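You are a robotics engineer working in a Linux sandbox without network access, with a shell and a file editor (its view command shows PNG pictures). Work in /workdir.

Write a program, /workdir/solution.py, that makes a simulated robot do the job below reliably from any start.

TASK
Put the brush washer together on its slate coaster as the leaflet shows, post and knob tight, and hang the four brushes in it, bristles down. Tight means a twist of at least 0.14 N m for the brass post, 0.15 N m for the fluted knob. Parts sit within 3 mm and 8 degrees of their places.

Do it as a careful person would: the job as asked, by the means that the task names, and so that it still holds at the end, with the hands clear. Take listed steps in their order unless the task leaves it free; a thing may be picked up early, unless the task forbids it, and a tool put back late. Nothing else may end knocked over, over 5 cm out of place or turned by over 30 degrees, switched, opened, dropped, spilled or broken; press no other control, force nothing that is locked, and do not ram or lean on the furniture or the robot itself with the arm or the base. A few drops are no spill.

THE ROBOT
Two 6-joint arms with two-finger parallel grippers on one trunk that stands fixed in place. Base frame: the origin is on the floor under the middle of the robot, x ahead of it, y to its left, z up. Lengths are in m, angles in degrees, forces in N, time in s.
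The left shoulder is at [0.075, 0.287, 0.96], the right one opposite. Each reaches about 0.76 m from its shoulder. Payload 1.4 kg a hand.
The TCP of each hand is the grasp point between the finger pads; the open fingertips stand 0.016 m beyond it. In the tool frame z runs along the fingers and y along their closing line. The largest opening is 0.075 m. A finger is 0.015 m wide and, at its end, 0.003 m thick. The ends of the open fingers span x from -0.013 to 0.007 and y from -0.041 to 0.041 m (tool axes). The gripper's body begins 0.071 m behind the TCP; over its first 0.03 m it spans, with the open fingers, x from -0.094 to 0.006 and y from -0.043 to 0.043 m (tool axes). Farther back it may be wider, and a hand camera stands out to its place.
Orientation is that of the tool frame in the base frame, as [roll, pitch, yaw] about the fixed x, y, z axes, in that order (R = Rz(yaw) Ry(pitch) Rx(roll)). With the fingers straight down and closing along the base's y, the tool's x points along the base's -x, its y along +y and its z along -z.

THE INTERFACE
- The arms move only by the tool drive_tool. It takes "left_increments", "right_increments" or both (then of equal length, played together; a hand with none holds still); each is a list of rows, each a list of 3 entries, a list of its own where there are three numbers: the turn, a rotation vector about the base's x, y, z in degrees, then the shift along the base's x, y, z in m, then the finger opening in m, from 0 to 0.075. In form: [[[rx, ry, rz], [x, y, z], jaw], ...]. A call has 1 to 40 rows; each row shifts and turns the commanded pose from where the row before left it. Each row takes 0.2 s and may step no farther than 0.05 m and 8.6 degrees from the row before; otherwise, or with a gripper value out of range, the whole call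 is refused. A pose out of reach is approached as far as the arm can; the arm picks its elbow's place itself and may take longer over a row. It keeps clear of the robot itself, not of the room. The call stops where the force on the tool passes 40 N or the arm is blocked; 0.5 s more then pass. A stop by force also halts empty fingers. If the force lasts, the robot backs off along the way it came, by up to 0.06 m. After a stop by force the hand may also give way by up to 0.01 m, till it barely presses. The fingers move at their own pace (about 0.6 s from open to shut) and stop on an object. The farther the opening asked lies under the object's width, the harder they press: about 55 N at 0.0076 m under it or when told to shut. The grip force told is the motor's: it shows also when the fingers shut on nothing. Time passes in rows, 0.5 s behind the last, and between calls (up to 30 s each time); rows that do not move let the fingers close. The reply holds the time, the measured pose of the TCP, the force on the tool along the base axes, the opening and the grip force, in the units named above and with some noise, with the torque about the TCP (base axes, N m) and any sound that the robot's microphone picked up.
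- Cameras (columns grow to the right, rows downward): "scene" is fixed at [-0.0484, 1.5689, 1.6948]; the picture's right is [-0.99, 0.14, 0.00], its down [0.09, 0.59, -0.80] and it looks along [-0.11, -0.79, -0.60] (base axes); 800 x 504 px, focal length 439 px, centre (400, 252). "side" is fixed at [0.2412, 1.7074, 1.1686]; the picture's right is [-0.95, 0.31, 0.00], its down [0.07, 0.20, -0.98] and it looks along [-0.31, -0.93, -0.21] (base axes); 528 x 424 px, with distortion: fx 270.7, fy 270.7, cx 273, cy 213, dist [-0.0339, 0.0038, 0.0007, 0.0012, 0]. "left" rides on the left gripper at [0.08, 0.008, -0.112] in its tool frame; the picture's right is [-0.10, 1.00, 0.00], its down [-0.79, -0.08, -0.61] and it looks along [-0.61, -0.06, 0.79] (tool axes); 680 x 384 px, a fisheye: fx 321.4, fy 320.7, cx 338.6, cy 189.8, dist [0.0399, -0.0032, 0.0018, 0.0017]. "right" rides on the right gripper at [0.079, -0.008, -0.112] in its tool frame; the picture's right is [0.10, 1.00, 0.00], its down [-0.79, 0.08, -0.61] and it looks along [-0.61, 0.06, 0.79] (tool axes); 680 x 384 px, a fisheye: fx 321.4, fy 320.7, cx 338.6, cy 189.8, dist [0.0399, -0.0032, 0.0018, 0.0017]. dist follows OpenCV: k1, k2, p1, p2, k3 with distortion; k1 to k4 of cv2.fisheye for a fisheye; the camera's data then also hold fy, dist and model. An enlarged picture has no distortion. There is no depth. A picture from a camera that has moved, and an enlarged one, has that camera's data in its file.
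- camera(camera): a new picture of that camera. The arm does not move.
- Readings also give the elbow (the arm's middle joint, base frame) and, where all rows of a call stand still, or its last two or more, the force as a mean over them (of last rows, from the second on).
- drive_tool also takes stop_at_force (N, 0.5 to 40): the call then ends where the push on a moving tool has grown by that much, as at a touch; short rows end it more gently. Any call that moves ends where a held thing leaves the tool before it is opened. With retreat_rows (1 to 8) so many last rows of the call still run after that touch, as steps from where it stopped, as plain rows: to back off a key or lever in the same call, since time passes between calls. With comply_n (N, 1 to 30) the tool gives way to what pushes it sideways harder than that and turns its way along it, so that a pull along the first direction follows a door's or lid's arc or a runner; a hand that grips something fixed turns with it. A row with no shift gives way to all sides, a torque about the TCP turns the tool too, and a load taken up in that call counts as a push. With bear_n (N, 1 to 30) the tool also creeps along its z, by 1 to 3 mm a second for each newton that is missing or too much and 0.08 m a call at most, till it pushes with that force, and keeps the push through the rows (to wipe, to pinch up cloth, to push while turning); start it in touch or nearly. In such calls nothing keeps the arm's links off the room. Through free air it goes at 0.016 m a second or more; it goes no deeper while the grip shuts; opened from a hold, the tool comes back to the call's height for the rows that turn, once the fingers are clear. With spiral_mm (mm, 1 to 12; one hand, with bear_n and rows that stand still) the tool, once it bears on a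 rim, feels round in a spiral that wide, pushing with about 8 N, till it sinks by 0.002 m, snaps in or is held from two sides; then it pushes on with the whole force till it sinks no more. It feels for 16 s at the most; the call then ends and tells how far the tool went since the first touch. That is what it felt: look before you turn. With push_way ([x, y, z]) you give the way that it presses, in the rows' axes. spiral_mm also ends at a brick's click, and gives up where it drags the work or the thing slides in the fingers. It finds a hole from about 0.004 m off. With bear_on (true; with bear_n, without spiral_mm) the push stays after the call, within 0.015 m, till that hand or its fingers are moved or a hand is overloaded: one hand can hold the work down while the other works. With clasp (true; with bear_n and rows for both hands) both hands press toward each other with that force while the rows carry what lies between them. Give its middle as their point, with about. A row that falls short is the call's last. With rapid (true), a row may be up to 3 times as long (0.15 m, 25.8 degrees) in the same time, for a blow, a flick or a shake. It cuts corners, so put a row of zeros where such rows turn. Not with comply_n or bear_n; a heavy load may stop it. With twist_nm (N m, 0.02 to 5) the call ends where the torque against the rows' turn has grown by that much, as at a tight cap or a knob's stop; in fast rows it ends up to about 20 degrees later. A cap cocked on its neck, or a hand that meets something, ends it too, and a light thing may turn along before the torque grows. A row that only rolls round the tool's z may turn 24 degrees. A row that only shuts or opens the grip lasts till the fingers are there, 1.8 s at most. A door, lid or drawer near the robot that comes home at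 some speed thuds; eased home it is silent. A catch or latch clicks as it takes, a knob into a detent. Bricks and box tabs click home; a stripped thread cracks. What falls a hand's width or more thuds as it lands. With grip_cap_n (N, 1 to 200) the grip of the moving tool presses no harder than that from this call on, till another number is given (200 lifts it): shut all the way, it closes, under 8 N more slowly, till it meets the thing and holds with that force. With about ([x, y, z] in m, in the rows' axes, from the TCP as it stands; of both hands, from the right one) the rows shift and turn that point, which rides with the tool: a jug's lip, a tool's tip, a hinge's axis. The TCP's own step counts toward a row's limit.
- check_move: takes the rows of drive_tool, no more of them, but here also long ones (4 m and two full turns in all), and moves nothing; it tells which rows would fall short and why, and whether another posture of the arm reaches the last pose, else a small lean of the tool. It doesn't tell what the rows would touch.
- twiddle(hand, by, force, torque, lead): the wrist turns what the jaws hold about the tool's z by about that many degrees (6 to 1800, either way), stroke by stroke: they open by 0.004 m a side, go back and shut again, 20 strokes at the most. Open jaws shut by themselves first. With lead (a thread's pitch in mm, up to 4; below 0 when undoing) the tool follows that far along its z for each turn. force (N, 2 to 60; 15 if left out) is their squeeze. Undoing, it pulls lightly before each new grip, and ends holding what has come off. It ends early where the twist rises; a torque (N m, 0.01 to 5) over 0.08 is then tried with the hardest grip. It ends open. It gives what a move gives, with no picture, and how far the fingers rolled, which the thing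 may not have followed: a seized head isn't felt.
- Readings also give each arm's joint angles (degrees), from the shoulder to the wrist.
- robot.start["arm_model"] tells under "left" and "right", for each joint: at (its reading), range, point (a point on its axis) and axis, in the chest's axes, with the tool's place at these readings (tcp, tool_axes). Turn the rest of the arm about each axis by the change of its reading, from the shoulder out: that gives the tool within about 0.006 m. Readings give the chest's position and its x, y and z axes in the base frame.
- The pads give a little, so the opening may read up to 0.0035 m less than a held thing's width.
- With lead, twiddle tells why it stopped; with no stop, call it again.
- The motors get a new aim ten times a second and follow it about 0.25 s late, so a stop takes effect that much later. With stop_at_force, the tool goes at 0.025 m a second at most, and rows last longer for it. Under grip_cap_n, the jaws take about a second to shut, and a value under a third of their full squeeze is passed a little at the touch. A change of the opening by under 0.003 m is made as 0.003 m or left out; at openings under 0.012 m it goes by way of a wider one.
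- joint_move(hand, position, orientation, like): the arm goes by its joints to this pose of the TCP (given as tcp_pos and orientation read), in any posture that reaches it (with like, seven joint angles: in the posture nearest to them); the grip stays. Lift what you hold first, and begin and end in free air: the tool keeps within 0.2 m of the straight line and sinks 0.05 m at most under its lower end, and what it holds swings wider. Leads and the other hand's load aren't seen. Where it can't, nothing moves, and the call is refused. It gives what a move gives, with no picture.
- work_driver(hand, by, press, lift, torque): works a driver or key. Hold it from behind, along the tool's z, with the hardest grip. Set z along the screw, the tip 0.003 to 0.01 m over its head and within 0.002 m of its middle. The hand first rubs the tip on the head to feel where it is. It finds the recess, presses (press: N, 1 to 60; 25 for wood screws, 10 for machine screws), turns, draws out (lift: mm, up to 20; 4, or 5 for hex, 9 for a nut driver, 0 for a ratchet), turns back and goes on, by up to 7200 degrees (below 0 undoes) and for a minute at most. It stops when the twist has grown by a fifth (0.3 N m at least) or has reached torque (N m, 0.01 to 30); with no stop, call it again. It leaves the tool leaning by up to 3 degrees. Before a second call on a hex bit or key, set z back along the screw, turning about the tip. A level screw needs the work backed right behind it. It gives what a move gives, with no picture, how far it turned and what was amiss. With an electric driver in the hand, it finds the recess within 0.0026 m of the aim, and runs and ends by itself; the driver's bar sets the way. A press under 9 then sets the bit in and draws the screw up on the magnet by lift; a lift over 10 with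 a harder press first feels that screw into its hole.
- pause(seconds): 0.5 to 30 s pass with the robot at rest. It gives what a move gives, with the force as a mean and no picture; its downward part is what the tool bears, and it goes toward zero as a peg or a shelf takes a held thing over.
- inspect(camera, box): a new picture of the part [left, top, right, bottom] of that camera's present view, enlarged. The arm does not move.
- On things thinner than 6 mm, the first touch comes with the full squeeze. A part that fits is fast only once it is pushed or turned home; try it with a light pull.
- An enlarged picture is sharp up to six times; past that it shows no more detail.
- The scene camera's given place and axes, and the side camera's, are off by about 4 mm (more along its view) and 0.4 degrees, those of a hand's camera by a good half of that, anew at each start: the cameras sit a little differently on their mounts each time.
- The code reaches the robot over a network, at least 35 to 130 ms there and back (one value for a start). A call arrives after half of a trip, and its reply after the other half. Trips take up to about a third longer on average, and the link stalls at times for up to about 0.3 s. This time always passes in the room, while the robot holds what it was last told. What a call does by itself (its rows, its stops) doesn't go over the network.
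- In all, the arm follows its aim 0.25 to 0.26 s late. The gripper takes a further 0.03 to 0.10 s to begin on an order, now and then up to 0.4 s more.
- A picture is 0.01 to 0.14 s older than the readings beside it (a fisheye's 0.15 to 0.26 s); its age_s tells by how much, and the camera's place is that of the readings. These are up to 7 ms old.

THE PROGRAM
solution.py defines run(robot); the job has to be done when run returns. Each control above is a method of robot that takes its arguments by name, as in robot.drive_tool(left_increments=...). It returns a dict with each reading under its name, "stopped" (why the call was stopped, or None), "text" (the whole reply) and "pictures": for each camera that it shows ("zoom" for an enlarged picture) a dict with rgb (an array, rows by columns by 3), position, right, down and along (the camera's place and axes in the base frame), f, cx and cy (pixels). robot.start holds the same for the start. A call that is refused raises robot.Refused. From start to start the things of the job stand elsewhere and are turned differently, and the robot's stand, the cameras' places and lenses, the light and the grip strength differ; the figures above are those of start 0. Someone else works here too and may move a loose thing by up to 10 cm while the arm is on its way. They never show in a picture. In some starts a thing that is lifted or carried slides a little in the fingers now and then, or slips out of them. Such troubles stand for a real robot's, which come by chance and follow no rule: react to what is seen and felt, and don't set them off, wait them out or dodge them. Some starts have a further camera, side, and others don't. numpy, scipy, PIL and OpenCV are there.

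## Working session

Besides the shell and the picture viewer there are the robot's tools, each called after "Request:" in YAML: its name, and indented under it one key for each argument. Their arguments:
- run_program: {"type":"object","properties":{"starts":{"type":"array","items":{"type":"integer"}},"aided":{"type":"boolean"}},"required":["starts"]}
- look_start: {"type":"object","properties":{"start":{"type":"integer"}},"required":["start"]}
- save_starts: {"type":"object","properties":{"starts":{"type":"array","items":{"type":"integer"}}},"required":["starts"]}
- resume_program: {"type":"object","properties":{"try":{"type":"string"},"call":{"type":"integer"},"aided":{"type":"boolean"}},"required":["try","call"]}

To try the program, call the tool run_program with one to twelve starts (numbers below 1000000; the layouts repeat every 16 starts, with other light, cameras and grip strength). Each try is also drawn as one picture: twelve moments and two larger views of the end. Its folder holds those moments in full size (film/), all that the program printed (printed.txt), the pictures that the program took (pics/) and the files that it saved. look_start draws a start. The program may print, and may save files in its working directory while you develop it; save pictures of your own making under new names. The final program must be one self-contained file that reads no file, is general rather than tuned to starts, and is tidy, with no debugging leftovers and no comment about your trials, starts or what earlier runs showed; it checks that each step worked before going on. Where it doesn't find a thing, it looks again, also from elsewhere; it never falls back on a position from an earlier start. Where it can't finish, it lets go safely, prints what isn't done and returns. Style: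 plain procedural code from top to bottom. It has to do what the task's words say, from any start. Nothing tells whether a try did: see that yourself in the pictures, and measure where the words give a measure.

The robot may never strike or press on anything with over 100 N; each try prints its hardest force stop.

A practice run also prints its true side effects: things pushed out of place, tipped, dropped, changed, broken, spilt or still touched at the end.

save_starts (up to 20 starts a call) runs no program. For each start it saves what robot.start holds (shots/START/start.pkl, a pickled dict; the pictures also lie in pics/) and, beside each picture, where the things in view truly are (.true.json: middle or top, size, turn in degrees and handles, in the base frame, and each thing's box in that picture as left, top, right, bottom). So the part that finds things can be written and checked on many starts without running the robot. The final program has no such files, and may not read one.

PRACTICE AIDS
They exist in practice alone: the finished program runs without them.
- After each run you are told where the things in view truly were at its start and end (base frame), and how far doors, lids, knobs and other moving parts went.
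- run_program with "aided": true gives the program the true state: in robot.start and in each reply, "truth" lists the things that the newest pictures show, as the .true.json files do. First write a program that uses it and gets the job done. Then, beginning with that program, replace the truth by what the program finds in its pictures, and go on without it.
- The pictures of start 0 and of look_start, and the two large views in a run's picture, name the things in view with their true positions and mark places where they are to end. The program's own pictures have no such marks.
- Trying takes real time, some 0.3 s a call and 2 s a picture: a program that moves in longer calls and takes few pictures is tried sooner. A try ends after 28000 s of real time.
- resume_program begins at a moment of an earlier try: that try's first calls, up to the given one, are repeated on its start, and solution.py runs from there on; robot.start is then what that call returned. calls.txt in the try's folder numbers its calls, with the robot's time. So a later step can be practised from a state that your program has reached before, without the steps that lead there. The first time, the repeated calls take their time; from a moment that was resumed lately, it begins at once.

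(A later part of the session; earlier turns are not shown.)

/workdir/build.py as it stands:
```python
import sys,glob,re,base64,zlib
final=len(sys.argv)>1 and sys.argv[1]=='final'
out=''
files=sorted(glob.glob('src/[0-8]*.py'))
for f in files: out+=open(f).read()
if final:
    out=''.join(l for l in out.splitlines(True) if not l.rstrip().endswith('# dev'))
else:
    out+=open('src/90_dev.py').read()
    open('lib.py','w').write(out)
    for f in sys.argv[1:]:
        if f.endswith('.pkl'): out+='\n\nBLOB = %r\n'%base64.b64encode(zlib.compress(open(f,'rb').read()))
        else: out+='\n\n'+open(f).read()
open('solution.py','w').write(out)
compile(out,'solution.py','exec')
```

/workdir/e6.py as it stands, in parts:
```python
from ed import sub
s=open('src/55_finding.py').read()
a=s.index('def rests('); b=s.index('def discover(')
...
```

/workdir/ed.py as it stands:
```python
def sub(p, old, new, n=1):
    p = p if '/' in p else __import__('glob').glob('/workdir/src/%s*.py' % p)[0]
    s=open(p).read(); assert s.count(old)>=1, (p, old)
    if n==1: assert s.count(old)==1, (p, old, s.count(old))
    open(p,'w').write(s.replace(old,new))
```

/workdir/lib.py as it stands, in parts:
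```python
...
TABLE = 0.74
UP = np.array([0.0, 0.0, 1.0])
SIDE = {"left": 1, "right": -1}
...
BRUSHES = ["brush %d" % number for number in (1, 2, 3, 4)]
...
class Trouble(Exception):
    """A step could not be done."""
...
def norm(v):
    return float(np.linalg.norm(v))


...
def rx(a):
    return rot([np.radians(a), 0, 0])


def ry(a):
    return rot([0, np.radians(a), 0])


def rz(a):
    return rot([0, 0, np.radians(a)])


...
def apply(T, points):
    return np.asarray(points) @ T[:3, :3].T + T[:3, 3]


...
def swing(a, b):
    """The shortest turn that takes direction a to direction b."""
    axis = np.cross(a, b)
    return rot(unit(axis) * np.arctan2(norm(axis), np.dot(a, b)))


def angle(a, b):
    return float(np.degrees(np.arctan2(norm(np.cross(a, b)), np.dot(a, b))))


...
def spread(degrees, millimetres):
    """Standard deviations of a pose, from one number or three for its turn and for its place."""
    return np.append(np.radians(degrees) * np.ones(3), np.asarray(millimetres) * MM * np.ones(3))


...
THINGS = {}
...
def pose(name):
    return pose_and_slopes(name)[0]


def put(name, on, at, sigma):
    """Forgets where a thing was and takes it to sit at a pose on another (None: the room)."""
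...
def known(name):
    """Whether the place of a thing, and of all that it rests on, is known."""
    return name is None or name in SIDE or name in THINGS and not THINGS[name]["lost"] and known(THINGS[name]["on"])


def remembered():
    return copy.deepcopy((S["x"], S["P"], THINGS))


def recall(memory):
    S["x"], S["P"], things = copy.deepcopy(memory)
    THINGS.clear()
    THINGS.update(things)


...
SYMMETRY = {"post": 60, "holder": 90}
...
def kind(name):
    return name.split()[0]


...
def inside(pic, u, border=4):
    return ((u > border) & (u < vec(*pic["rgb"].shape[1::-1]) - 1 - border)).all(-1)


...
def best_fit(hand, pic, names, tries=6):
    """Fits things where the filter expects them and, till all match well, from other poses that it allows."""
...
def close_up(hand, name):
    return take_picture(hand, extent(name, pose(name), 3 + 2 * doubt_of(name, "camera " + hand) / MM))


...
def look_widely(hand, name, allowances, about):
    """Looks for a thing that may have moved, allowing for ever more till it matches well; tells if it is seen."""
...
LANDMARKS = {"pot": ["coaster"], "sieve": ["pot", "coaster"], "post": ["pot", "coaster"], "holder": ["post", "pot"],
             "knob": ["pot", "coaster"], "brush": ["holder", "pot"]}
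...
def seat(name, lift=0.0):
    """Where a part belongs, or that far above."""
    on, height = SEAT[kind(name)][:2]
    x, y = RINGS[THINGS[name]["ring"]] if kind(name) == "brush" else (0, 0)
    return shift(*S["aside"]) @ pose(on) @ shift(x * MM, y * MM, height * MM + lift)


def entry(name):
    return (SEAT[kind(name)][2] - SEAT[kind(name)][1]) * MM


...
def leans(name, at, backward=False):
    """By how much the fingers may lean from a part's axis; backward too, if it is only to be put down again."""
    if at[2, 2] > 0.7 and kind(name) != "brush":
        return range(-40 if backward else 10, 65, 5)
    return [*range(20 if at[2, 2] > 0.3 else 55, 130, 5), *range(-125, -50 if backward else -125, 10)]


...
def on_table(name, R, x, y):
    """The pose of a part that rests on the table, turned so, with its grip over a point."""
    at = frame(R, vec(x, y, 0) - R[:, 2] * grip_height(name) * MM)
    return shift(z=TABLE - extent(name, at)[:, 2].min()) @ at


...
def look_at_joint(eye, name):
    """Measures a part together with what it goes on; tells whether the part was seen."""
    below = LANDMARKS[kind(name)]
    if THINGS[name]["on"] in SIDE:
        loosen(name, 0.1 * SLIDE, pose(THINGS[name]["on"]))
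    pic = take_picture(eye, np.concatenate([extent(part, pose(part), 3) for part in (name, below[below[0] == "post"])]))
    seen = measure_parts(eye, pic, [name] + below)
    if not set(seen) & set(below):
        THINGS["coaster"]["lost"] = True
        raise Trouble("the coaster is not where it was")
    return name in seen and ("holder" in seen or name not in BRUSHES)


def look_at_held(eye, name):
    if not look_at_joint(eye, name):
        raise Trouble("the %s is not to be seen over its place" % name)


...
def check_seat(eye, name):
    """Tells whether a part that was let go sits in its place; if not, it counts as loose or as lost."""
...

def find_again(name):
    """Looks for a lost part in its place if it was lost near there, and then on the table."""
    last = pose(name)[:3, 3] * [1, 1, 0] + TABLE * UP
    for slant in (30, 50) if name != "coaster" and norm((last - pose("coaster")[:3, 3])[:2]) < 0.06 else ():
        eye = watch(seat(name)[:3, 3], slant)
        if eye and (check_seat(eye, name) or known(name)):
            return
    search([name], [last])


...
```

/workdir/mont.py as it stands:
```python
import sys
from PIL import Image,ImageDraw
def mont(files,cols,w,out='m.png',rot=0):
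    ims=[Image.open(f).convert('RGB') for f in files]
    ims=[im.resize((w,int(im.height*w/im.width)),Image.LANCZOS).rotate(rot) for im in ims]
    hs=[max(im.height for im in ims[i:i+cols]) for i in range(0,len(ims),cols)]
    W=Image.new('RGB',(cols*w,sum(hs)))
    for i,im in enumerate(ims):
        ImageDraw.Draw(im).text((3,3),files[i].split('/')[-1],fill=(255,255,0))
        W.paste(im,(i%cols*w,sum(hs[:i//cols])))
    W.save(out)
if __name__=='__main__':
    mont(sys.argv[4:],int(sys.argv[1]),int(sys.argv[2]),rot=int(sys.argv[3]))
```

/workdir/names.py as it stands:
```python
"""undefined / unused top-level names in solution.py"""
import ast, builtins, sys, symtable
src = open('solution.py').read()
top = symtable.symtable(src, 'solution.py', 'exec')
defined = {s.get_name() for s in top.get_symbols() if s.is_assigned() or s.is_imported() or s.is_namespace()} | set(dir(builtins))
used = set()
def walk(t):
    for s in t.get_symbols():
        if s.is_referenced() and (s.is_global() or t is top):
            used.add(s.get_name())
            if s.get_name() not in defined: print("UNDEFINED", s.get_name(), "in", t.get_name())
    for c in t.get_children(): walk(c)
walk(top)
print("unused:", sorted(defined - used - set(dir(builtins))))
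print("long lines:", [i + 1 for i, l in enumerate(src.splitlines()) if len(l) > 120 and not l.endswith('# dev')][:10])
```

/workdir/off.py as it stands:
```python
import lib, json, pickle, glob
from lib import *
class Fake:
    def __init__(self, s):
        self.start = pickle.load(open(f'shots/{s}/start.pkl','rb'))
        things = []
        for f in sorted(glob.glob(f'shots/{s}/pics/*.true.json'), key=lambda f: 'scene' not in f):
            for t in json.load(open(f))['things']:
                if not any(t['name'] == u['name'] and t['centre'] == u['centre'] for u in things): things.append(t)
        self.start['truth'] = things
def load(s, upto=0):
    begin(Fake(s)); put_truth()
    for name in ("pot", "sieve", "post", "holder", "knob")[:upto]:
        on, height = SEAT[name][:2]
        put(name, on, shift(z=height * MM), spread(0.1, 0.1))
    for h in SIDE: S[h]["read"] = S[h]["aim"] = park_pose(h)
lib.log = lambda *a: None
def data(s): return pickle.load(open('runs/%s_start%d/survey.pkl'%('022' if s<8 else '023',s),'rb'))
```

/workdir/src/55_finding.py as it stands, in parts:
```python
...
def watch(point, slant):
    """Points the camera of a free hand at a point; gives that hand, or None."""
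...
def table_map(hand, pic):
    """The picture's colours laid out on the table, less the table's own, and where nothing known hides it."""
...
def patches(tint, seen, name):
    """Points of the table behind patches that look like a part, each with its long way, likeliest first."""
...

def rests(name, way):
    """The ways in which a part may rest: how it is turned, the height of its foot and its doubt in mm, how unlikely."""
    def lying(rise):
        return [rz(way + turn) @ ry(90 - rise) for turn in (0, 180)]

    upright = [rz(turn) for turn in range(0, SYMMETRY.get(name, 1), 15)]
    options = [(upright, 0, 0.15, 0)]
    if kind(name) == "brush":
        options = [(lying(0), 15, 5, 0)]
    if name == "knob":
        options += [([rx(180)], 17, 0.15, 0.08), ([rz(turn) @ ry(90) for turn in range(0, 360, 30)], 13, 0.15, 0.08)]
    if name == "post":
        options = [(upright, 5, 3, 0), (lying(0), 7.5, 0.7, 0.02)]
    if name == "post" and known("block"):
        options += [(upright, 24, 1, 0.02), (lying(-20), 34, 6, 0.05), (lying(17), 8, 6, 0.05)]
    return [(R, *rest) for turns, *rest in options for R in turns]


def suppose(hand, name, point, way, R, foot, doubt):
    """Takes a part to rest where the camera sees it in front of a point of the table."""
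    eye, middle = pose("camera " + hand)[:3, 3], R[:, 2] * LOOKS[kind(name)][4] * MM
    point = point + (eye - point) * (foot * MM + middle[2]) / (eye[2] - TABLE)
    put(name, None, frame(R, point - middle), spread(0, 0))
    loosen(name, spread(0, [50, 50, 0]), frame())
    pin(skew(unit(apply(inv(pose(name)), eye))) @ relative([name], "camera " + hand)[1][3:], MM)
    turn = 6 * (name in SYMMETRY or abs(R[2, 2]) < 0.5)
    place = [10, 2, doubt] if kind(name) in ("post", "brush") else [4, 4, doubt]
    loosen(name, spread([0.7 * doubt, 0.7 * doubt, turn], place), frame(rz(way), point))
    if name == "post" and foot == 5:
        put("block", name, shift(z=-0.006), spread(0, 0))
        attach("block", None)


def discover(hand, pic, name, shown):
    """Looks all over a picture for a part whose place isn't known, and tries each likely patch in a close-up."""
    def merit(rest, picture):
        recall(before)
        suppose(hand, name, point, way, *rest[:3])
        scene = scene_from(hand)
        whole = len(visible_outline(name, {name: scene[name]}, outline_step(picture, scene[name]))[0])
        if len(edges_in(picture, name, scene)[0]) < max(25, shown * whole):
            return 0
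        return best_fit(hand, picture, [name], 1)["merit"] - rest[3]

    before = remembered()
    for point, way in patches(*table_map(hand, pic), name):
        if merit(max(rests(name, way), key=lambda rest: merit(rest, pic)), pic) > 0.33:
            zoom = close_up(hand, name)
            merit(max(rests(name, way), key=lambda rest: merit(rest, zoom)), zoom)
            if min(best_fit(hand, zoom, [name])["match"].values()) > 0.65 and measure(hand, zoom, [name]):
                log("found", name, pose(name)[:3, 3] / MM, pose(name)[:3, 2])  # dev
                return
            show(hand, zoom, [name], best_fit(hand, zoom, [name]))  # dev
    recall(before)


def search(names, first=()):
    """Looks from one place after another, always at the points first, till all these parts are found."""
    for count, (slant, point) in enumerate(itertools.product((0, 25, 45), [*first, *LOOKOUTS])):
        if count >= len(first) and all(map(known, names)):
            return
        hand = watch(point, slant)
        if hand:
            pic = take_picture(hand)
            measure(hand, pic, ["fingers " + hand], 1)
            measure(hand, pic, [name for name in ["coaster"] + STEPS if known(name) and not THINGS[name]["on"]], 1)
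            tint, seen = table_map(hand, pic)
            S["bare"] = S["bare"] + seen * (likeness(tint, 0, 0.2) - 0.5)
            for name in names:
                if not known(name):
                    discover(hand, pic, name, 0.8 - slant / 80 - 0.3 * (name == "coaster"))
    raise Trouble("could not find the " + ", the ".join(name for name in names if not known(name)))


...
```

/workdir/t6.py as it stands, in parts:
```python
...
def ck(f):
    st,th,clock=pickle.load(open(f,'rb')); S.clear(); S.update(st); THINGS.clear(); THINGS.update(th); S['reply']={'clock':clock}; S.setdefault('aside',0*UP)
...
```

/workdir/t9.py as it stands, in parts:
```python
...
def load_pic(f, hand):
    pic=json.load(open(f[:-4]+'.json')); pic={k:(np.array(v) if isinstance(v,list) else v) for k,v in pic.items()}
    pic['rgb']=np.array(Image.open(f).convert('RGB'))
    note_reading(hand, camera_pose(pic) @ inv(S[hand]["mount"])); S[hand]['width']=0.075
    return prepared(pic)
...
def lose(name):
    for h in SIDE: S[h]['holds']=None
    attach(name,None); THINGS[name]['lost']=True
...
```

View /workdir/runs/034_start83/film.png

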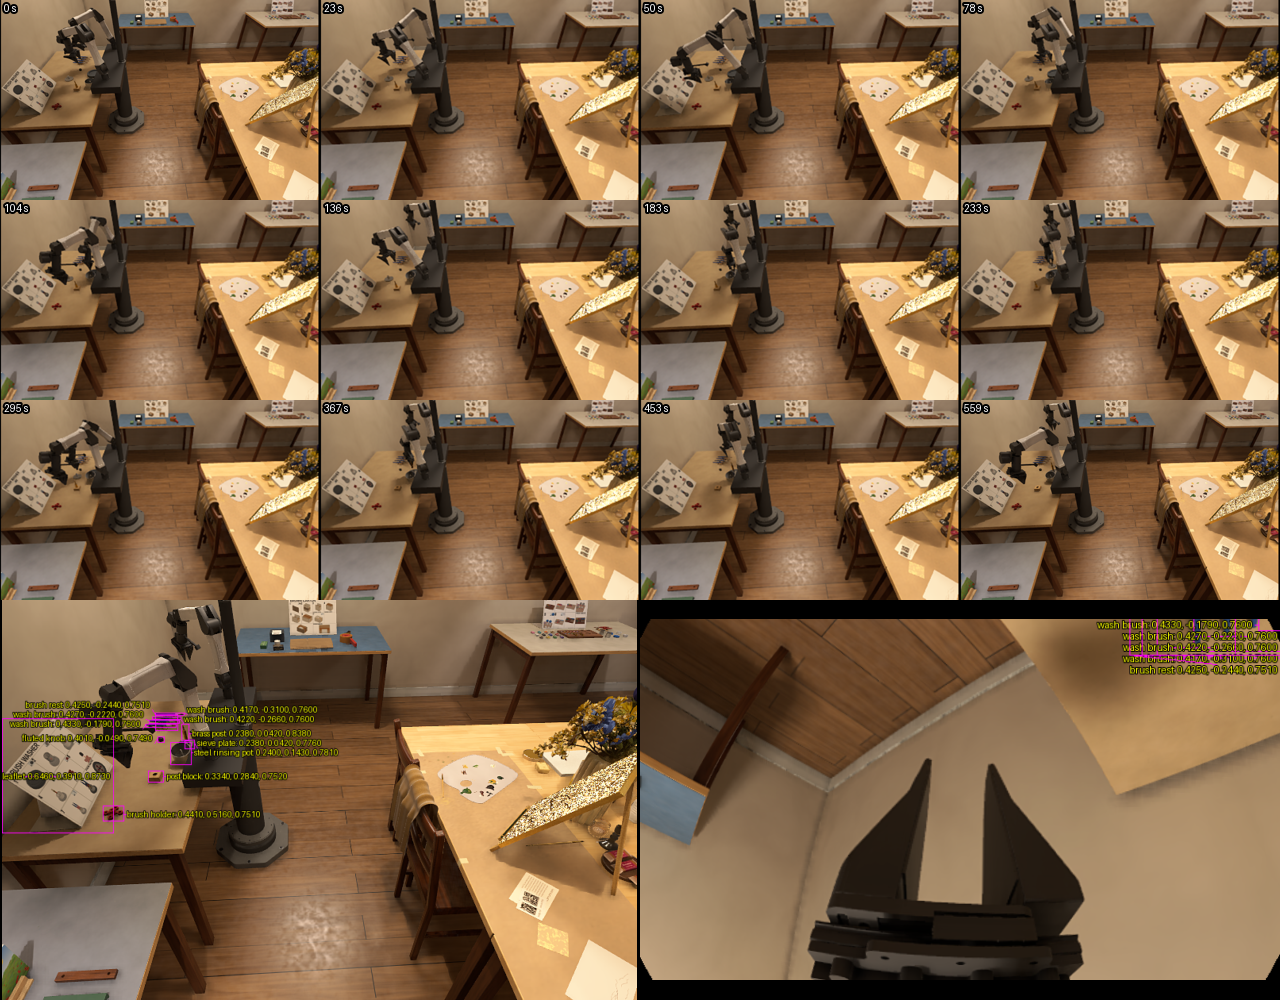

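```bash
cd /workdir && ./lg 034_start86 " case" 230 | awk '/CHECKPOINT sieve/{f=1} f' | head -24; grep -h "post" runs/034_start86/log.txt | head -12 | cut -c1-250; cat t6.py; cat t9.py; cat ed.py; grep -h "pot" runs/034_start83/log.txt | grep truth | tail -2 | cut -c1-200
```

```text
[ 150| 442] CHECKPOINT sieve clock 150.4
[ 150| 444] plan post (inf, None, None, None) (inf, None, None, None)
[ 150| 444] TROUBLE post no way to carry the post
[ 150| 444] CHECKPOINT trouble150 clock 150.4
[ 162| 461] fit074 left x1.0 sur 1 fingers left 0.96/258 d0.1mm 0.0deg
[ 162| 461] fit075 left x1.0 sur 18 coaster 0.29/237 d12.3mm 1.1deg | brush 1 0.48/55 d15.2mm 0.9deg | brush 2 0.66/49 d15.7mm 1.0deg | brush 3 0.55/29 d16.6mm 0.9deg | brush 4 0.00/21 d17.8mm 1.0deg
[ 162| 461] fit076 left x1.0 sur 17 coaster 0.27/237 d12.4mm 1.1deg | brush 1 0.47/55 d15.2mm 0.9deg | brush 2 0.64/49 d15.7mm 1.0deg | brush 3 0.55/29 d16.6mm 0.9deg
[ 162| 461] fit077 left x1.0 sur 16 brush 1 0.48/55 d15.1mm 0.8deg | brush 2 0.61/49 d15.6mm 0.9deg | brush 3 0.55/29 d16.6mm 0.9deg
[ 162| 461] fit078 left x1.0 sur 11 brush 2 0.55/45 d13.1mm 0.9deg | brush 3 0.52/51 d13.8mm 0.8deg
[ 162| 462] fit079 left x1.0 sur 9 brush 2 0.55/53 d11.7mm 0.9deg
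[ 162| 462] truth: brush 2 [-3. 3. 0.] z753 tilt 90/90 yaw -87.0
[ 162| 469] fit080 left x4.0 sur 3 post 0.89/308 d8.4mm 1.0deg
[ 162| 469] truth: post [-3. 5. 3.] z746 tilt 1/0 yaw -87.0
[ 162| 469] found post [555.8 109.88 748.94] [-0.01 0.01 1. ]
[ 162| 469] plan post ((1.832), 'right', 50, 30) ((1.832), 'right', 50, 30)
[ 174| 484] fit081 right x3.1 sur 7 post 0.84/387 d5.0mm 1.1deg
[ 174| 484] truth: post [-4. 6. 3.] z746 tilt 1/0 yaw -87.0
[ 175| 489] fit082 right x2.5 sur 2 post 0.81/439 d1.4mm 0.3deg
[ 175| 489] truth: post [-4. 5. 2.] z746 tilt 0/0 yaw -87.0
[ 179| 494] gripped post 0.014 [-0.01 0.54 0.29 -0.39 -0.1 0.7 ]
[ 181| 501] fit083 right x2.2 sur 2 post 0.84/513 d1.1mm 0.6deg
[ 181| 501] truth: post [-3. 5. 2.] z768 tilt 3/3 yaw -86.0
[ 185| 511] fit084 right x2.2 sur 0 post 0.83/524 d0.5mm 0.5deg
[ 185| 511] truth: post [-2. 4. 1.] z821 tilt 2/2 yaw -105.0
[  19|  98]   case003 ['post'] ['0.63 s0', '0.57 s3', '0.44 s13', '0.52 s14', '0.81 s5']
[  19|  99]   case004 ['post'] ['0.63 s0', '0.57 s3', '0.44 s13', '0.52 s14', '0.81 s5']
[  19|  99]   fit014 right x5.5 sur 5 post 0.81/216 d15.3mm 7.9deg
[  19|  99]          truth: post [ 27.  45. -28.] z746 tilt 118/0 yaw -87.0
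[  19|  99] found post [558.55 122.88 779.59] [ 0.61  0.64 -0.47]
[  33| 117]   fit017 left x1.0 sur 18 sieve 0.42/127 d15.1mm 1.6deg | post 0.37/91 d17.9mm 1.7deg
[  55| 182]   fit029 right x1.0 sur 8 coaster 0.79/504 d1.0mm 0.1deg | pot 0.85/58 d0.8mm 0.2deg | sieve 0.80/159 d1.1mm 0.2deg | post 0.61/80 d1.0mm 0.1deg | holder 0.78/218 d1.4mm 0.1deg | brush 1 0.91/56 d0.8mm 0.1deg | brush 2 0.98/43 d1.0mm 0.3d
[  55| 182]          truth: coaster [-4.  5.  0.] z740 tilt 0/0 yaw -4.0 | pot [-5.  3.  0.] z740 tilt 0/0 yaw -99.0 | sieve [-7.  5.  0.] z740 tilt 0/0 yaw -104.0 | post [ 29.  41. -29.] z746 tilt 118/0 yaw -87.0 | holder [-8.  3. -0.] z740 tilt 0/0
[  59| 192]   fit031 left x1.0 sur 24 sieve 0.47/119 d12.4mm 1.3deg | post 0.33/91 d17.0mm 1.0deg
[  70| 217]   fit037 left x1.0 sur 9 sieve 0.65/170 d1.2mm 0.6deg | post 0.26/73 d1.5mm 0.7deg | holder 0.72/278 d1.7mm 0.6deg
[  78| 237]   fit042 left x1.0 sur 13 coaster 0.79/291 d2.9mm 0.4deg | sieve 0.42/156 d2.1mm 0.5deg | post 0.16/143 d3.4mm 0.8deg
[  82| 244]   fit045 right x1.0 sur 30 coaster 0.27/331 d7.4mm 1.0deg | sieve 0.52/191 d8.6mm 1.0deg | post 0.23/83 d12.6mm 1.1deg
from off import *
import sys, time
def ck(f):
    st,th,clock=pickle.load(open(f,'rb')); S.clear(); S.update(st); THINGS.clear(); THINGS.update(th); S['reply']={'clock':clock}; S.setdefault('aside',0*UP)
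if __name__=='__main__':
    ck('runs/031_start48/ck_trouble715.pkl')
    np.set_printoptions(precision=3)
    print(pose('brush 3')); print(apply(pose('brush 3'),[(0,0,0),(0,0,.17)])); print(pose('right'))
    b=(S['bare']>0).astype(np.uint8)*255
    cv2.imwrite('m2.png', cv2.resize(b.T[::-1,::-1],None,fx=2,fy=2))
from t6 import *
import json, re, os, glob
from PIL import Image
def load_pic(f, hand):
    pic=json.load(open(f[:-4]+'.json')); pic={k:(np.array(v) if isinstance(v,list) else v) for k,v in pic.items()}
    pic['rgb']=np.array(Image.open(f).convert('RGB'))
    note_reading(hand, camera_pose(pic) @ inv(S[hand]["mount"])); S[hand]['width']=0.075
    return prepared(pic)
CASES={53:(128,[.554,.374,.761]),56:(157,[.477,.384,.748]),57:(161,[.492,.28,.748]),59:(152,[.548,.239,.763]),61:(154,[.531,.143,.748]),64:(134,[.513,.211,.748])}
def first_ck(s): 
    t=[l for l in open('runs/032_start%d/log.txt'%s) if 'CHECKPOINT trouble' in l or 'DROP post at' in l]
    i=[k for k,l in enumerate(t) if 'DROP' in l][0]
    return 'runs/032_start%d/ck_%s.pkl'%(s,t[i+1].split('CHECKPOINT ')[1].split()[0])
def pics(s,n=2):
    fs=sorted(f for f in glob.glob('runs/032_start%d/pics/*.png'%s) if re.search('left|right',f) and int(os.path.basename(f)[:3])>=CASES[s][0])
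    return [(f,'left' if 'left' in f else 'right') for f in fs[:n]]
def lose(name):
    for h in SIDE: S[h]['holds']=None
    attach(name,None); THINGS[name]['lost']=True
if __name__=='__main__':
    rows=[]
    for s in CASES:
        ck(first_ck(s)); lose('post')
        f,hand=pics(s)[0]; pic=load_pic(f,hand)
        tint,seen=table_map(hand,pic)
        c=np.array(CASES[s][1]); u=pixels(pic,apply(inv(pose('camera '+hand)),c)).astype(int)
        crop=cv2.resize(np.pad(pic['rgb'],((70,70),(70,70),(0,0)))[u[1]:u[1]+140,u[0]:u[0]+140],(280,280),interpolation=cv2.INTER_CUBIC)
        own=likeness(tint,LOOKS['post'][:2],0.3)*seen; k=cells(c[None])[0].astype(int)
        m=cv2.resize((own[k[1]-28:k[1]+28,k[0]-28:k[0]+28]*255).astype(np.uint8),(280,280),interpolation=cv2.INTER_NEAREST)
        w=np.linalg.norm(GRID-c,axis=2)<0.05; b=tint[w][:,1]; top=tint[w][b>np.percentile(b,90)]
        print(s,[(p[:2].round(3),round(w)) for p,w in patches(tint,seen,'post')], c, np.median(top,0))
        rows.append(np.vstack([crop,np.dstack([m]*3)]))
    Image.fromarray(np.hstack(rows)).save('m.png')
def sub(p, old, new, n=1):
    p = p if '/' in p else __import__('glob').glob('/workdir/src/%s*.py' % p)[0]
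    s=open(p).read(); assert s.count(old)>=1, (p, old)
    if n==1: assert s.count(old)==1, (p, old, s.count(old))
    open(p,'w').write(s.replace(old,new))
[  94| 306]          truth: pot [-7.  1.  0.] z740 tilt 0/0 yaw 118.0
[ 100| 319]          truth: pot [-6.  2.  1.] z765 tilt 2/2 yaw 118.0
```

```bash
cd /workdir && ls runs/034_start83/pics | head -80 | tr '\n' ' '; python3 mont.py 3 420 0 runs/034_start83/fit046.jpg runs/034_start83/fit050.jpg runs/034_start83/fit052.jpg runs/034_start83/fit054.jpg runs/034_start83/fit056.jpg runs/034_start83/fit061.jpg
```

```text
000_left.json 000_left.png 000_right.json 000_right.png 000_scene.json 000_scene.png 000_side.json 000_side.png 003_left.json 003_left.png 004_zoom.json 004_zoom.png 005_right.json 005_right.png 006_zoom.json 006_zoom.png 009_left.json 009_left.png 010_zoom.json 010_zoom.png 011_zoom.json 011_zoom.png 012_zoom.json 012_zoom.png 014_zoom.json 014_zoom.png 015_zoom.json 015_zoom.png 016_zoom.json 016_zoom.png 018_zoom.json 018_zoom.png 019_zoom.json 019_zoom.png 020_zoom.json 020_zoom.png 022_zoom.json 022_zoom.png 023_zoom.json 023_zoom.png 026_right.json 026_right.png 027_zoom.json 027_zoom.png 028_zoom.json 028_zoom.png 029_zoom.json 029_zoom.png 031_zoom.json 031_zoom.png 032_zoom.json 032_zoom.png 033_zoom.json 033_zoom.png 034_zoom.json 034_zoom.png 038_left.json 038_left.png 039_zoom.json 039_zoom.png 042_right.json 042_right.png 044_left.json 044_left.png 047_right.json 047_right.png 048_zoom.json 048_zoom.png 051_left.json 051_left.png 053_right.json 053_right.png 056_left.json 056_left.png 057_zoom.json 057_zoom.png 062_zoom.json 062_zoom.png 064_zoom.json 064_zoom.png 
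```

View /workdir/m.png

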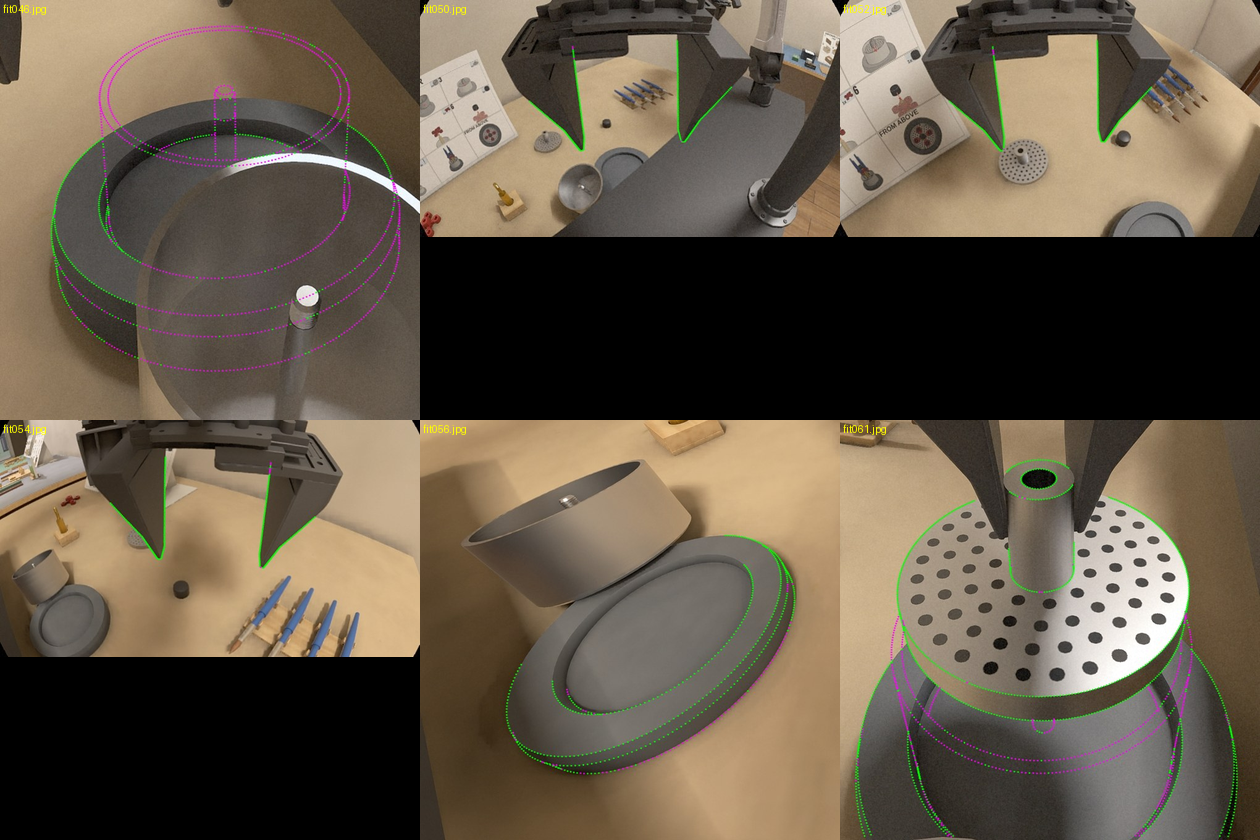

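```bash
cd /workdir && for f in $(grep -l "left the tool" runs/0*/log.txt); do echo "== $f"; grep -h -A400 "TROUBLE.*left the tool" $f | grep -E "TROUBLE|found|placed" | head -3 | cut -c1-130; done 2>/dev/null | head -70; cat off.py
```

```text
== runs/020_start14/log.txt
[  44|  89] TROUBLE sieve stopped in row 4 (left hand): the held thing left the tool; the commanded pose is now the measured one
== runs/020_start5/log.txt
[  23|  38] TROUBLE pot stopped in row 4 (left hand): the held thing left the tool; the commanded pose is now the measured one
== runs/026_start10/log.txt
[  90| 212] TROUBLE sieve stopped in row 1 (left hand): the held thing left the tool; the commanded pose is now the measured one
[  97| 225] found sieve [491.41 278.84 740.07] [0. 0. 1.]
[ 129| 289] placed sieve True [0.43 0.21 0.01]
== runs/027_start25/log.txt
[  84| 274] TROUBLE sieve stopped in row 6 (left hand): the held thing left the tool; the commanded pose is now the measured one
[  91| 287] found sieve [612.04 119.81 740.01] [0. 0. 1.]
[ 122| 366] placed sieve True [0.45 0.49 0.03]
== runs/031_start49/log.txt
[ 119| 389] TROUBLE sieve stopped in row 6 (left hand): the held thing left the tool; the commanded pose is now the measured one
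[ 126| 409] found sieve [503.84  98.22 740.05] [-0. -0.  1.]
[ 156| 502] placed sieve True [0.33 0.31 0.06]
== runs/033_start75/log.txt
[ 124| 375] TROUBLE pot stopped in row 4 (right hand): the held thing left the tool; the commanded pose is now the measured one
[ 131| 391] found pot [251.37 233.96 740.05] [-0. -0.  1.]
[ 159| 462] placed pot True [0.94 0.18 0.09]
== runs/033_start77/log.txt
[  49| 139] TROUBLE pot stopped in row 4 (left hand): the held thing left the tool; the commanded pose is now the measured one
[  58| 160] found pot [485.67 206.86 740.05] [-0.  0.  1.]
[  91| 251] placed pot True [1.06 0.28 0.11]
== runs/034_start83/log.txt
[ 104| 325] TROUBLE pot stopped in row 8 (right hand): the held thing left the tool; the commanded pose is now the measured one
[ 113| 347] TROUBLE pot the coaster is not where it was
[ 141| 401] found coaster [230.83  45.06 740.05] [-0. -0.  1.]
import lib, json, pickle, glob
from lib import *
class Fake:
    def __init__(self, s):
        self.start = pickle.load(open(f'shots/{s}/start.pkl','rb'))
        things = []
        for f in sorted(glob.glob(f'shots/{s}/pics/*.true.json'), key=lambda f: 'scene' not in f):
            for t in json.load(open(f))['things']:
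                if not any(t['name'] == u['name'] and t['centre'] == u['centre'] for u in things): things.append(t)
        self.start['truth'] = things
def load(s, upto=0):
    begin(Fake(s)); put_truth()
    for name in ("pot", "sieve", "post", "holder", "knob")[:upto]:
        on, height = SEAT[name][:2]
        put(name, on, shift(z=height * MM), spread(0.1, 0.1))
    for h in SIDE: S[h]["read"] = S[h]["aim"] = park_pose(h)
lib.log = lambda *a: None
def data(s): return pickle.load(open('runs/%s_start%d/survey.pkl'%('022' if s<8 else '023',s),'rb'))
```

```bash
cd /workdir && grep -h "TROUBLE" runs/02[6-9]*/log.txt runs/03[14]*/log.txt | sed -E 's/^\[[^]]*\] TROUBLE //; s/[0-9]+//g' | cut -c1-90 | sort | uniq -c | sort -rn | head -40; grep -l "coaster is not" runs/0*/log.txt; ls runs/034_start83 | grep -v -E "fit|case" | tr '\n' ' '
```

```text
     24 brush  a pose was out of reach of the left arm
     15 brush  no clear way for the left arm
     10 post the coaster is not where it was
      8 knob a pose was out of reach of the left arm
      8 holder no way to carry the holder
      7 post the post is not to be seen on its thread
      7 brush  could not find the brush 
      6 post the post is not where it was
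      5 post the post is not in the hand as it should be
      4 post the post is not to be seen over its place
      4 brush  the brush  could not be put in with that grip
      3 sieve stopped in row  (left hand): the held thing left the tool; the commanded pose is now
      3 brush  the brush  is not where it was
      3 brush  no clear way for the right arm
      2 sieve the coaster is not where it was
      2 pot the pot is not where it was
      2 pot the coaster is not where it was
      2 post the post does not sit in its place
      2 post could not find the post
      2 brush  the fingers missed the brush 
      2 brush  a pose was out of reach of the right arm
      1 sieve the sieve is not where it was
      1 pot stopped in row  (right hand): the held thing left the tool; the commanded pose is now 
      1 post the post does not get tight
      1 post no way to carry the post
      1 knob the knob is not where it was
      1 knob stopped in row  (left hand): the arm was blocked (arm near the robot's body); the com
      1 holder the holder is not where it was
      1 brush  the brush  does not sit in its place
      1 brush  stopped in row  (right hand): the force on the tool passed its limit at  N (the rea
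runs/029_start37/log.txt
runs/034_start83/log.txt
calls.txt ck_post.pkl ck_pot.pkl ck_sieve.pkl ck_survey.pkl ck_trouble104.pkl ck_trouble112.pkl ck_trouble183.pkl ck_trouble258.pkl ck_trouble391.pkl ck_trouble408.pkl ck_trouble426.pkl ck_trouble443.pkl ck_trouble460.pkl ck_trouble478.pkl ck_trouble496.pkl ck_trouble514.pkl ck_trouble532.pkl ck_trouble550.pkl film film.png log.txt pics printed.txt solution.py 
```

```bash
cd /workdir && ./lg 029_start37 " case" 200 | grep -B8 -A22 "coaster is not" | head -60; sed -n 60,80p runs/034_start83/calls.txt | cut -c1-140; ls dev; cat dev/$(ls -t dev | head -3 | tail -1) | head -30
```

```text
[ 70| 208] step -1.0 [-0.22 0.07 0.57] 0.1 lag [ 3.22 -1.26 -2.33] [-0.7, 0.0, 2.0]
[ 71| 209] step -1.0 [-0.32 -0.02 0.47] 0.1 lag [ 3.54 -1.24 -3.8 ] [-0.5, 1.0, 2.1]
[ 71| 212] fit044 left x2.2 sur 2 pot 0.92/976 d0.1mm 0.1deg | coaster 0.87/804 d0.4mm 0.0deg
[ 71| 212] truth: pot [12. 7. 0.] z756 tilt 0/0 yaw 4.0 | coaster [12. 7. 0.] z740 tilt 0/0 yaw -92.0
[ 71| 212] lowered -1.0 [0.65 0.27 0.1 ]
[ 74| 219] fit045 left x2.6 sur 8 pot 0.92/1100 d4.3mm 0.1deg | coaster 0.50/660 d1.3mm 0.1deg
[ 74| 219] fit046 left x2.6 sur 6 pot 0.92/1100 d4.3mm 0.1deg
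[ 74| 219] truth: pot [12. 8. 3.] z756 tilt 0/0 yaw 4.0
[ 74| 219] TROUBLE pot the coaster is not where it was
[ 74| 219] CHECKPOINT trouble73 clock 73.7
[ 81| 232] fit047 left x1.0 sur 1 fingers left 0.96/250 d0.1mm 0.0deg
[ 81| 232] fit048 left x1.0 sur 4 sieve 0.83/181 d2.6mm 0.2deg | post 0.70/77 d2.0mm 0.3deg | knob 0.74/57 d2.4mm 0.2deg | brush 1 0.70/108 d2.0mm 0.2deg | brush 2 0.79/81 d2.0mm 0.2deg | brush 3 0.78
[ 81| 232] truth: sieve [12. 8. 0.] z740 tilt 0/0 yaw -8.0 | post [12. 8. 1.] z746 tilt 1/0 yaw -90.0 | knob [14. 6. 0.] z740 tilt 0/0 yaw -55.0 | brush 1 [13. 2. -3.] z753 tilt 90/90 yaw -122.0 | bru
[ 81| 235] fit049 left x3.3 sur 4 coaster 0.90/765 d1.7mm 0.2deg
[ 81| 235] truth: coaster [13. 7. 1.] z740 tilt 0/0 yaw -92.0
[ 81| 235] found coaster [396.81 73.56 740.03] [-0. 0. 1.]
[ 81| 235] CHECKPOINT pot clock 81.2
[ 81| 236] plan sieve ((0.300), 'left', 20, (-0.334)) ((0.300), 'left', 20, (-0.334))
[ 86| 243] fit050 left x3.7 sur 4 sieve 0.94/687 d1.7mm 0.3deg
[ 86| 243] truth: sieve [12. 8. 0.] z740 tilt 0/0 yaw -8.0
[ 87| 247] fit051 left x3.2 sur 2 sieve 0.93/748 d1.8mm 0.1deg
[ 87| 247] truth: sieve [12. 8. 0.] z740 tilt 0/0 yaw -8.0
[ 93| 256] gripped sieve 0.017 [ 0.06 0.05 -0.08 0.15 0.32 1.76]
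[ 94| 263] fit052 left x2.8 sur 0 sieve 0.97/655 d0.8mm 0.1deg
[ 94| 263] truth: sieve [12. 7. 2.] z773 tilt 1/1 yaw -8.0
[ 98| 276] fit053 left x2.8 sur 0 sieve 0.98/660 d0.0mm 0.0deg
[ 98| 276] truth: sieve [11. 7. 0.] z836 tilt 0/0 yaw -38.0
[ 98| 279] fit054 left x2.6 sur 16 sieve 0.97/634 d0.0mm 0.0deg | pot 0.94/564 d3.0mm 0.1deg | coaster 0.86/376 d0.4mm 0.1deg
[ 98| 279] truth: sieve [12. 7. 1.] z836 tilt 0/0 yaw -38.0 | pot [12. 7. 1.] z756 tilt 0/0 yaw 4.0 | coaster [13. 6. 1.] z740 tilt 0/0 yaw -92.0
[ 99| 281] step 64.0 [-0.32 0.63 64.84] 0.3 lag [ 1.12 -0.11 -2.02] [1.3, 0.2, 1.6]
[ 100| 283] step 60.0 [ 0.9 -0.61 59.88] 0.3 lag [ 0.24 0.56 -1.96] [-0.5, 0.9, 0.1]
60 107.7 s drive_tool
61 112.8 s drive_tool
62 113.1 s inspect
63 117.8 s drive_tool
64 119.0 s drive_tool
65 120.2 s drive_tool
66 121.3 s drive_tool
67 126.7 s drive_tool
68 131.9 s drive_tool
69 132.3 s camera
70 136.1 s drive_tool
71 136.5 s camera
72 140.9 s drive_tool
73 141.3 s camera
74 142.3 s inspect
75 145.5 s drive_tool
76 145.8 s inspect
77 147.3 s drive_tool
78 147.7 s inspect
79 149.2 s drive_tool
80 150.2 s drive_tool
base0.py
body.py
drift.py
drop.py
kin0.py
models0.py
vis0.py
x1.py
x2.py
x3.py
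x4.py
x5.py
x6.py
def run(robot):
    begin(robot)
    park("right")
    travel("left", [frame(attitude(-30, 10), (0.3, 0.15, 1.0))])
    rng = np.random.default_rng(1)
    out = []
    A = S["left"]["aim"]
    while len(out) < 700:
        p = rng.uniform([0.02, -0.1, 0.76], [0.3, 0.3, 1.1])
        T = frame(attitude(azimuth("left", p) + rng.uniform(-100, 100), rng.uniform(-10, 60)), p)
        if slack("left", T) < 5: continue
        balls = np.concatenate([hand_balls(T, 0.075), *link_balls("left", T)[1:]])
        bar = gap_to_bar(balls)
        mast = (np.hypot(balls[:, 0], balls[:, 1]) - balls[:, 3]).min()
        if not (-0.02 < bar < 0.04 and mast > 0.12 or bar > 0.04 and 0.0 < mast < 0.12): continue
        mid = by_joints("left", [A, raised("left", T, 1.0), T])
        poses = [A] + mid[2::3] + [T]
        rows = [[np.degrees(rotvec(B[:3, :3] @ A_[:3, :3].T)).tolist(), (B - A_)[:3, 3].tolist(), 0.075] for A_, B in zip(poses, poses[1:])]
        try:
            r = robot.check_move(left_increments=rows)
        except robot.Refused as e:
            print("refused", e); continue
        if len(out) < 6: print({k: v for k, v in r.items() if k != "truth"})
        out.append((poses, r["text"]))
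    pickle.dump(out, open("body.pkl", "wb"))
```

```bash
cd /workdir && cat > _e.py <<'EOF'
from ed import sub
# --- resting poses
s=open('src/55_finding.py').read()
a,b=s.index('def rests('),s.index('def suppose(')
s=s[:a]+'''def rests(name, way, fallen):
    """The ways in which a part may rest: how it is turned, the height of its foot and its doubt in mm, how unlikely."""
    def lying(rise):
        return [rz(way + turn) @ ry(90 - rise) for turn in (0, 180)]

    def leaning(tilt):
        return [rz(turn) @ ry(tilt) for turn in range(0, 360, 30)]

    upright = [rz(turn) for turn in range(0, SYMMETRY.get(name, 1), 15)]
    usual = {"brush": (lying(0), 15, 5, 0), "post": (upright, 5, 3, 0)}.get(kind(name), (upright, 0, 0.15, 0))
    odd = {"pot": [(leaning(14), 11, 6, 0.05), (leaning(26), 20, 6, 0.05)],
           "sieve": [(leaning(16), 11, 6, 0.05), (leaning(30), 20, 6, 0.05)],
           "knob": [([rx(180)], 17, 0.15, 0.08), (leaning(90), 13, 0.15, 0.08)],
           "post": [(lying(0), 7.5, 0.7, 0.02), (upright, 24, 1, 0.02), (lying(-20), 34, 6, 0.05),
                    (lying(17), 8, 6, 0.05), (lying(45), 14, 6, 0.08), (lying(68), 14, 6, 0.08)]}
    return [(R, *rest) for turns, *rest in [usual] + odd.get(name, []) * fallen for R in turns]


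'''+s[b:]
open('src/55_finding.py','w').write(s)
sub('55','[10, 2, doubt] if kind(name) in ("post", "brush") else [4, 4, doubt]','[10, 2, doubt] if kind(name) in ("post", "brush") else [4 + doubt / 2, 4 + doubt / 2, doubt]')
sub('55','def discover(hand, pic, name, shown):','def discover(hand, pic, name, shown, fallen):')
sub('55','''        if merit(max(rests(name, way), key=lambda rest: merit(rest, pic)), pic) > 0.33:
            zoom = close_up(hand, name)
            merit(max(rests(name, way), key=lambda rest: merit(rest, zoom)), zoom)
''','''        options = rests(name, way, fallen)
        if merit(max(options, key=lambda rest: merit(rest, pic)), pic) > 0.33:
            zoom = close_up(hand, name)
            merit(max(options, key=lambda rest: merit(rest, zoom)), zoom)
''')
sub('55','''                    discover(hand, pic, name, 0.8 - slant / 80 - 0.3 * (name == "coaster"))''',
'''                    fallen = slant > 0 or "resting" in THINGS.get(name, {})
                    discover(hand, pic, name, 0.8 - slant / 80 - 0.3 * (name == "coaster"), fallen)''')
# --- putting down level
sub('60','''    return [*range(20 if at[2, 2] > 0.3 else 55, 130, 5), *range(-125, -50 if backward else -125, 10)]''',
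'''    forward = range(20 if at[2, 2] > 0.3 else 55, 130, 5)
    return [*forward, 130, 140, *range(-125, -50, 10)] if backward else forward''')
sub('60','''    """The pose of a part that rests on the table, turned so, with its grip over a point."""
''','''    """The pose of a part that stands or lies on the table, turned nearly so, with its grip over a point."""
    R = swing(R[:, 2], R[:, 2] * (UP if abs(R[2, 2]) > 0.7 else [1, 1, 0])) @ R
''')
# --- a look at the joint no longer raises
sub('62','''tells whether the part was seen."""
    below = LANDMARKS[kind(name)]
    if THINGS[name]["on"] in SIDE:
''','''tells whether both were seen."""
    below, held = LANDMARKS[kind(name)], THINGS[name]["on"] in SIDE
    if held:
''')
sub('62','''    if not set(seen) & set(below):
        THINGS["coaster"]["lost"] = True
        raise Trouble("the coaster is not where it was")
    return name in seen and ("holder" in seen or name not in BRUSHES)
''','''    if held and list(seen) == [name]:
        THINGS["coaster"]["lost"] = True
    return name in seen and len(seen) > 1 and ("holder" in seen or name not in BRUSHES)
''')
sub('62','''        raise Trouble("the %s is not to be seen over its place" % name)''','''        raise Trouble("the %s is not to be seen together with its place" % name)''')
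sub('80','''def find_again(name):
    """Looks for a lost part in its place if it was lost near there, and then on the table."""
    last = pose(name)[:3, 3] * [1, 1, 0] + TABLE * UP
    for slant in (30, 50) if name != "coaster" and norm((last - pose("coaster")[:3, 3])[:2]) < 0.06 else ():
        eye = watch(seat(name)[:3, 3], slant)
        if eye and (check_seat(eye, name) or known(name)):
            return
    search([name], [last])
''','''def seen_on_rim(eye, name):
    """Looks for a flat part on top of the rim that it should be inside."""
    put(name, None, seat(name, entry(name)), np.zeros(6))
    allowances = spread([3, 3, 0], [8, 8, 2]), spread([6, 6, 0], [18, 18, 4])
    THINGS[name]["lost"] = not look_widely(eye, name, allowances, seat(name))
    return known(name)


def find_again(name):
    """Looks for a lost part on the washer if it was lost near there, and then on the table."""
    last = pose(name)[:3, 3] * [1, 1, 0] + TABLE * UP
    near = name != "coaster" and "resting" in THINGS[name] and norm((last - pose("coaster")[:3, 3])[:2]) < 0.12
    for slant in (30, 50) if near else ():
        eye = watch(seat(name)[:3, 3], slant)
        if eye and (check_seat(eye, name) or known(name) or name in ("pot", "sieve") and seen_on_rim(eye, name)):
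            return
    search([name], [last])
''')
EOF
python3 _e.py && python3 build.py && python3 names.py | tail -3
cat > t16.py <<'EOF'
from t9 import *
ck('runs/034_start83/ck_trouble104.pkl'); lose('pot')
base=remembered()
for n,hand in ((69,'left'),(71,'left'),(73,'right')):
    recall(base)
    pic=load_pic('runs/034_start83/pics/%03d_%s.png'%(n,hand),hand)
    before=remembered()
    for point,way in patches(*table_map(hand,pic),'pot'):
        res=[]
        t=time.time()
        for rest in rests('pot',way,True):
            recall(before); suppose(hand,'pot',point,way,*rest[:3])
            r=best_fit(hand,pic,['pot'],1); P=pose('camera '+hand)@r['poses'][0]
            res.append((round(r['merit'],2),round(rest[3],2),(apply(P,[0,0,.028])*1000).round(),round(angle(P[:3,2],UP))))
        print(n,point.round(3),'%.1fs'%(time.time()-t),res[0],sorted(res,key=lambda r:-r[0])[:3])
EOF
sed -i 's/^lib.log = .*/lib.log = lambda *a: None; lib.dump_case = lambda *a: None/' off.py; python3 t16.py
```

```text
unused: ['ConvexHull', '_', 'put_truth', 'restore', 'run']
long lines: [1988, 2003, 2007, 2016, 2041, 2060, 2061, 2067, 2070, 2080]Traceback (most recent call last):
  File "/workdir/t16.py", line 6, in <module>
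    pic=load_pic('runs/034_start83/pics/%03d_%s.png'%(n,hand),hand)
  File "/workdir/t9.py", line 5, in load_pic
    pic=json.load(open(f[:-4]+'.json')); pic={k:(np.array(v) if isinstance(v,list) else v) for k,v in pic.items()}
                  ~~~~^^^^^^^^^^^^^^^^
FileNotFoundError: [Errno 2] No such file or directory: 'runs/034_start83/pics/069_left.json'
```

```bash
cd /workdir && ls runs/034_start83/pics | grep png | sed -n 38,60p | tr '\n' ' '; ls runs/034_start83/pics | wc -l; grep -n camera runs/034_start83/calls.txt | head -12
```

```text
057_zoom.png 062_zoom.png 064_zoom.png 071_zoom.png 079_zoom.png 088_left.png 091_left.png 093_right.png 094_zoom.png 097_zoom.png 099_zoom.png 108_zoom.png 112_zoom.png 113_zoom.png 116_zoom.png 119_zoom.png 122_zoom.png 124_zoom.png 127_zoom.png 134_right.png 135_zoom.png 137_right.png 140_right.png 280
3:3 4.1 s camera
5:5 5.0 s camera
8:8 6.9 s camera
21:21 31.8 s camera
30:30 50.3 s camera
33:33 56.5 s camera
35:35 60.4 s camera
37:37 64.0 s camera
40:40 71.1 s camera
42:42 74.6 s camera
44:44 78.7 s camera
69:69 132.3 s camera
```

```bash
cd /workdir && sed -i "s/((69,'left'),(71,'left'),(73,'right'))/((88,'left'),(91,'left'),(93,'right'))/" t16.py && python3 t16.py
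```

```text
88 [0.29 0.13 0.74] 1.4s (0.3, 0, array([243., 145., 771.]), 1) [(0.65, 0.05, array([235., 143., 781.]), 19), (0.65, 0.05, array([235., 143., 781.]), 19), (0.63, 0.05, array([235., 143., 781.]), 19)]
91 [0.58 0.48 0.74] 2.4s (0.22, 0, array([537., 431., 768.]), 0) [(0.27, 0.05, array([512., 427., 776.]), 19), (0.27, 0.05, array([542., 437., 790.]), 32), (0.25, 0.05, array([536., 435., 784.]), 20)]
91 [0.61 0.2  0.74] 2.7s (0.25, 0, array([557., 207., 768.]), 0) [(0.34, 0.05, array([562., 221., 794.]), 30), (0.31, 0.05, array([569., 221., 789.]), 27), (0.27, 0.05, array([562., 222., 785.]), 22)]
91 [0.58 0.37 0.74] 2.4s (0.08, 0, array([547., 344., 767.]), 0) [(0.23, 0.05, array([516., 347., 781.]), 17), (0.23, 0.05, array([497., 338., 788.]), 29), (0.21, 0.05, array([514., 326., 782.]), 26)]
91 [0.58 0.31 0.74] 2.6s (0.16, 0, array([554., 272., 766.]), 0) [(0.32, 0.05, array([536., 253., 785.]), 9), (0.32, 0.05, array([550., 258., 791.]), 33), (0.31, 0.05, array([536., 248., 786.]), 20)]
93 [0.22 0.25 0.74] 2.1s (0.2, 0, array([234., 150., 767.]), 0) [(0.79, 0.05, array([233., 146., 780.]), 19), (0.76, 0.05, array([233., 145., 780.]), 19), (0.42, 0.05, array([232., 152., 772.]), 16)]
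93 [0.1  0.13 0.74] 1.8s (0.14, 0, array([148.,  59., 769.]), 0) [(0.3, 0.05, array([152.,  61., 788.]), 31), (0.3, 0.05, array([143.,  53., 776.]), 27), (0.28, 0.05, array([154.,  56., 795.]), 33)]
93 [0.22 0.18 0.74] 2.5s (0.18, 0, array([238.,  99., 774.]), 1) [(0.29, 0.05, array([238., 102., 786.]), 16), (0.29, 0.05, array([238., 105., 784.]), 21), (0.28, 0.05, array([230.,  93., 802.]), 30)]
```

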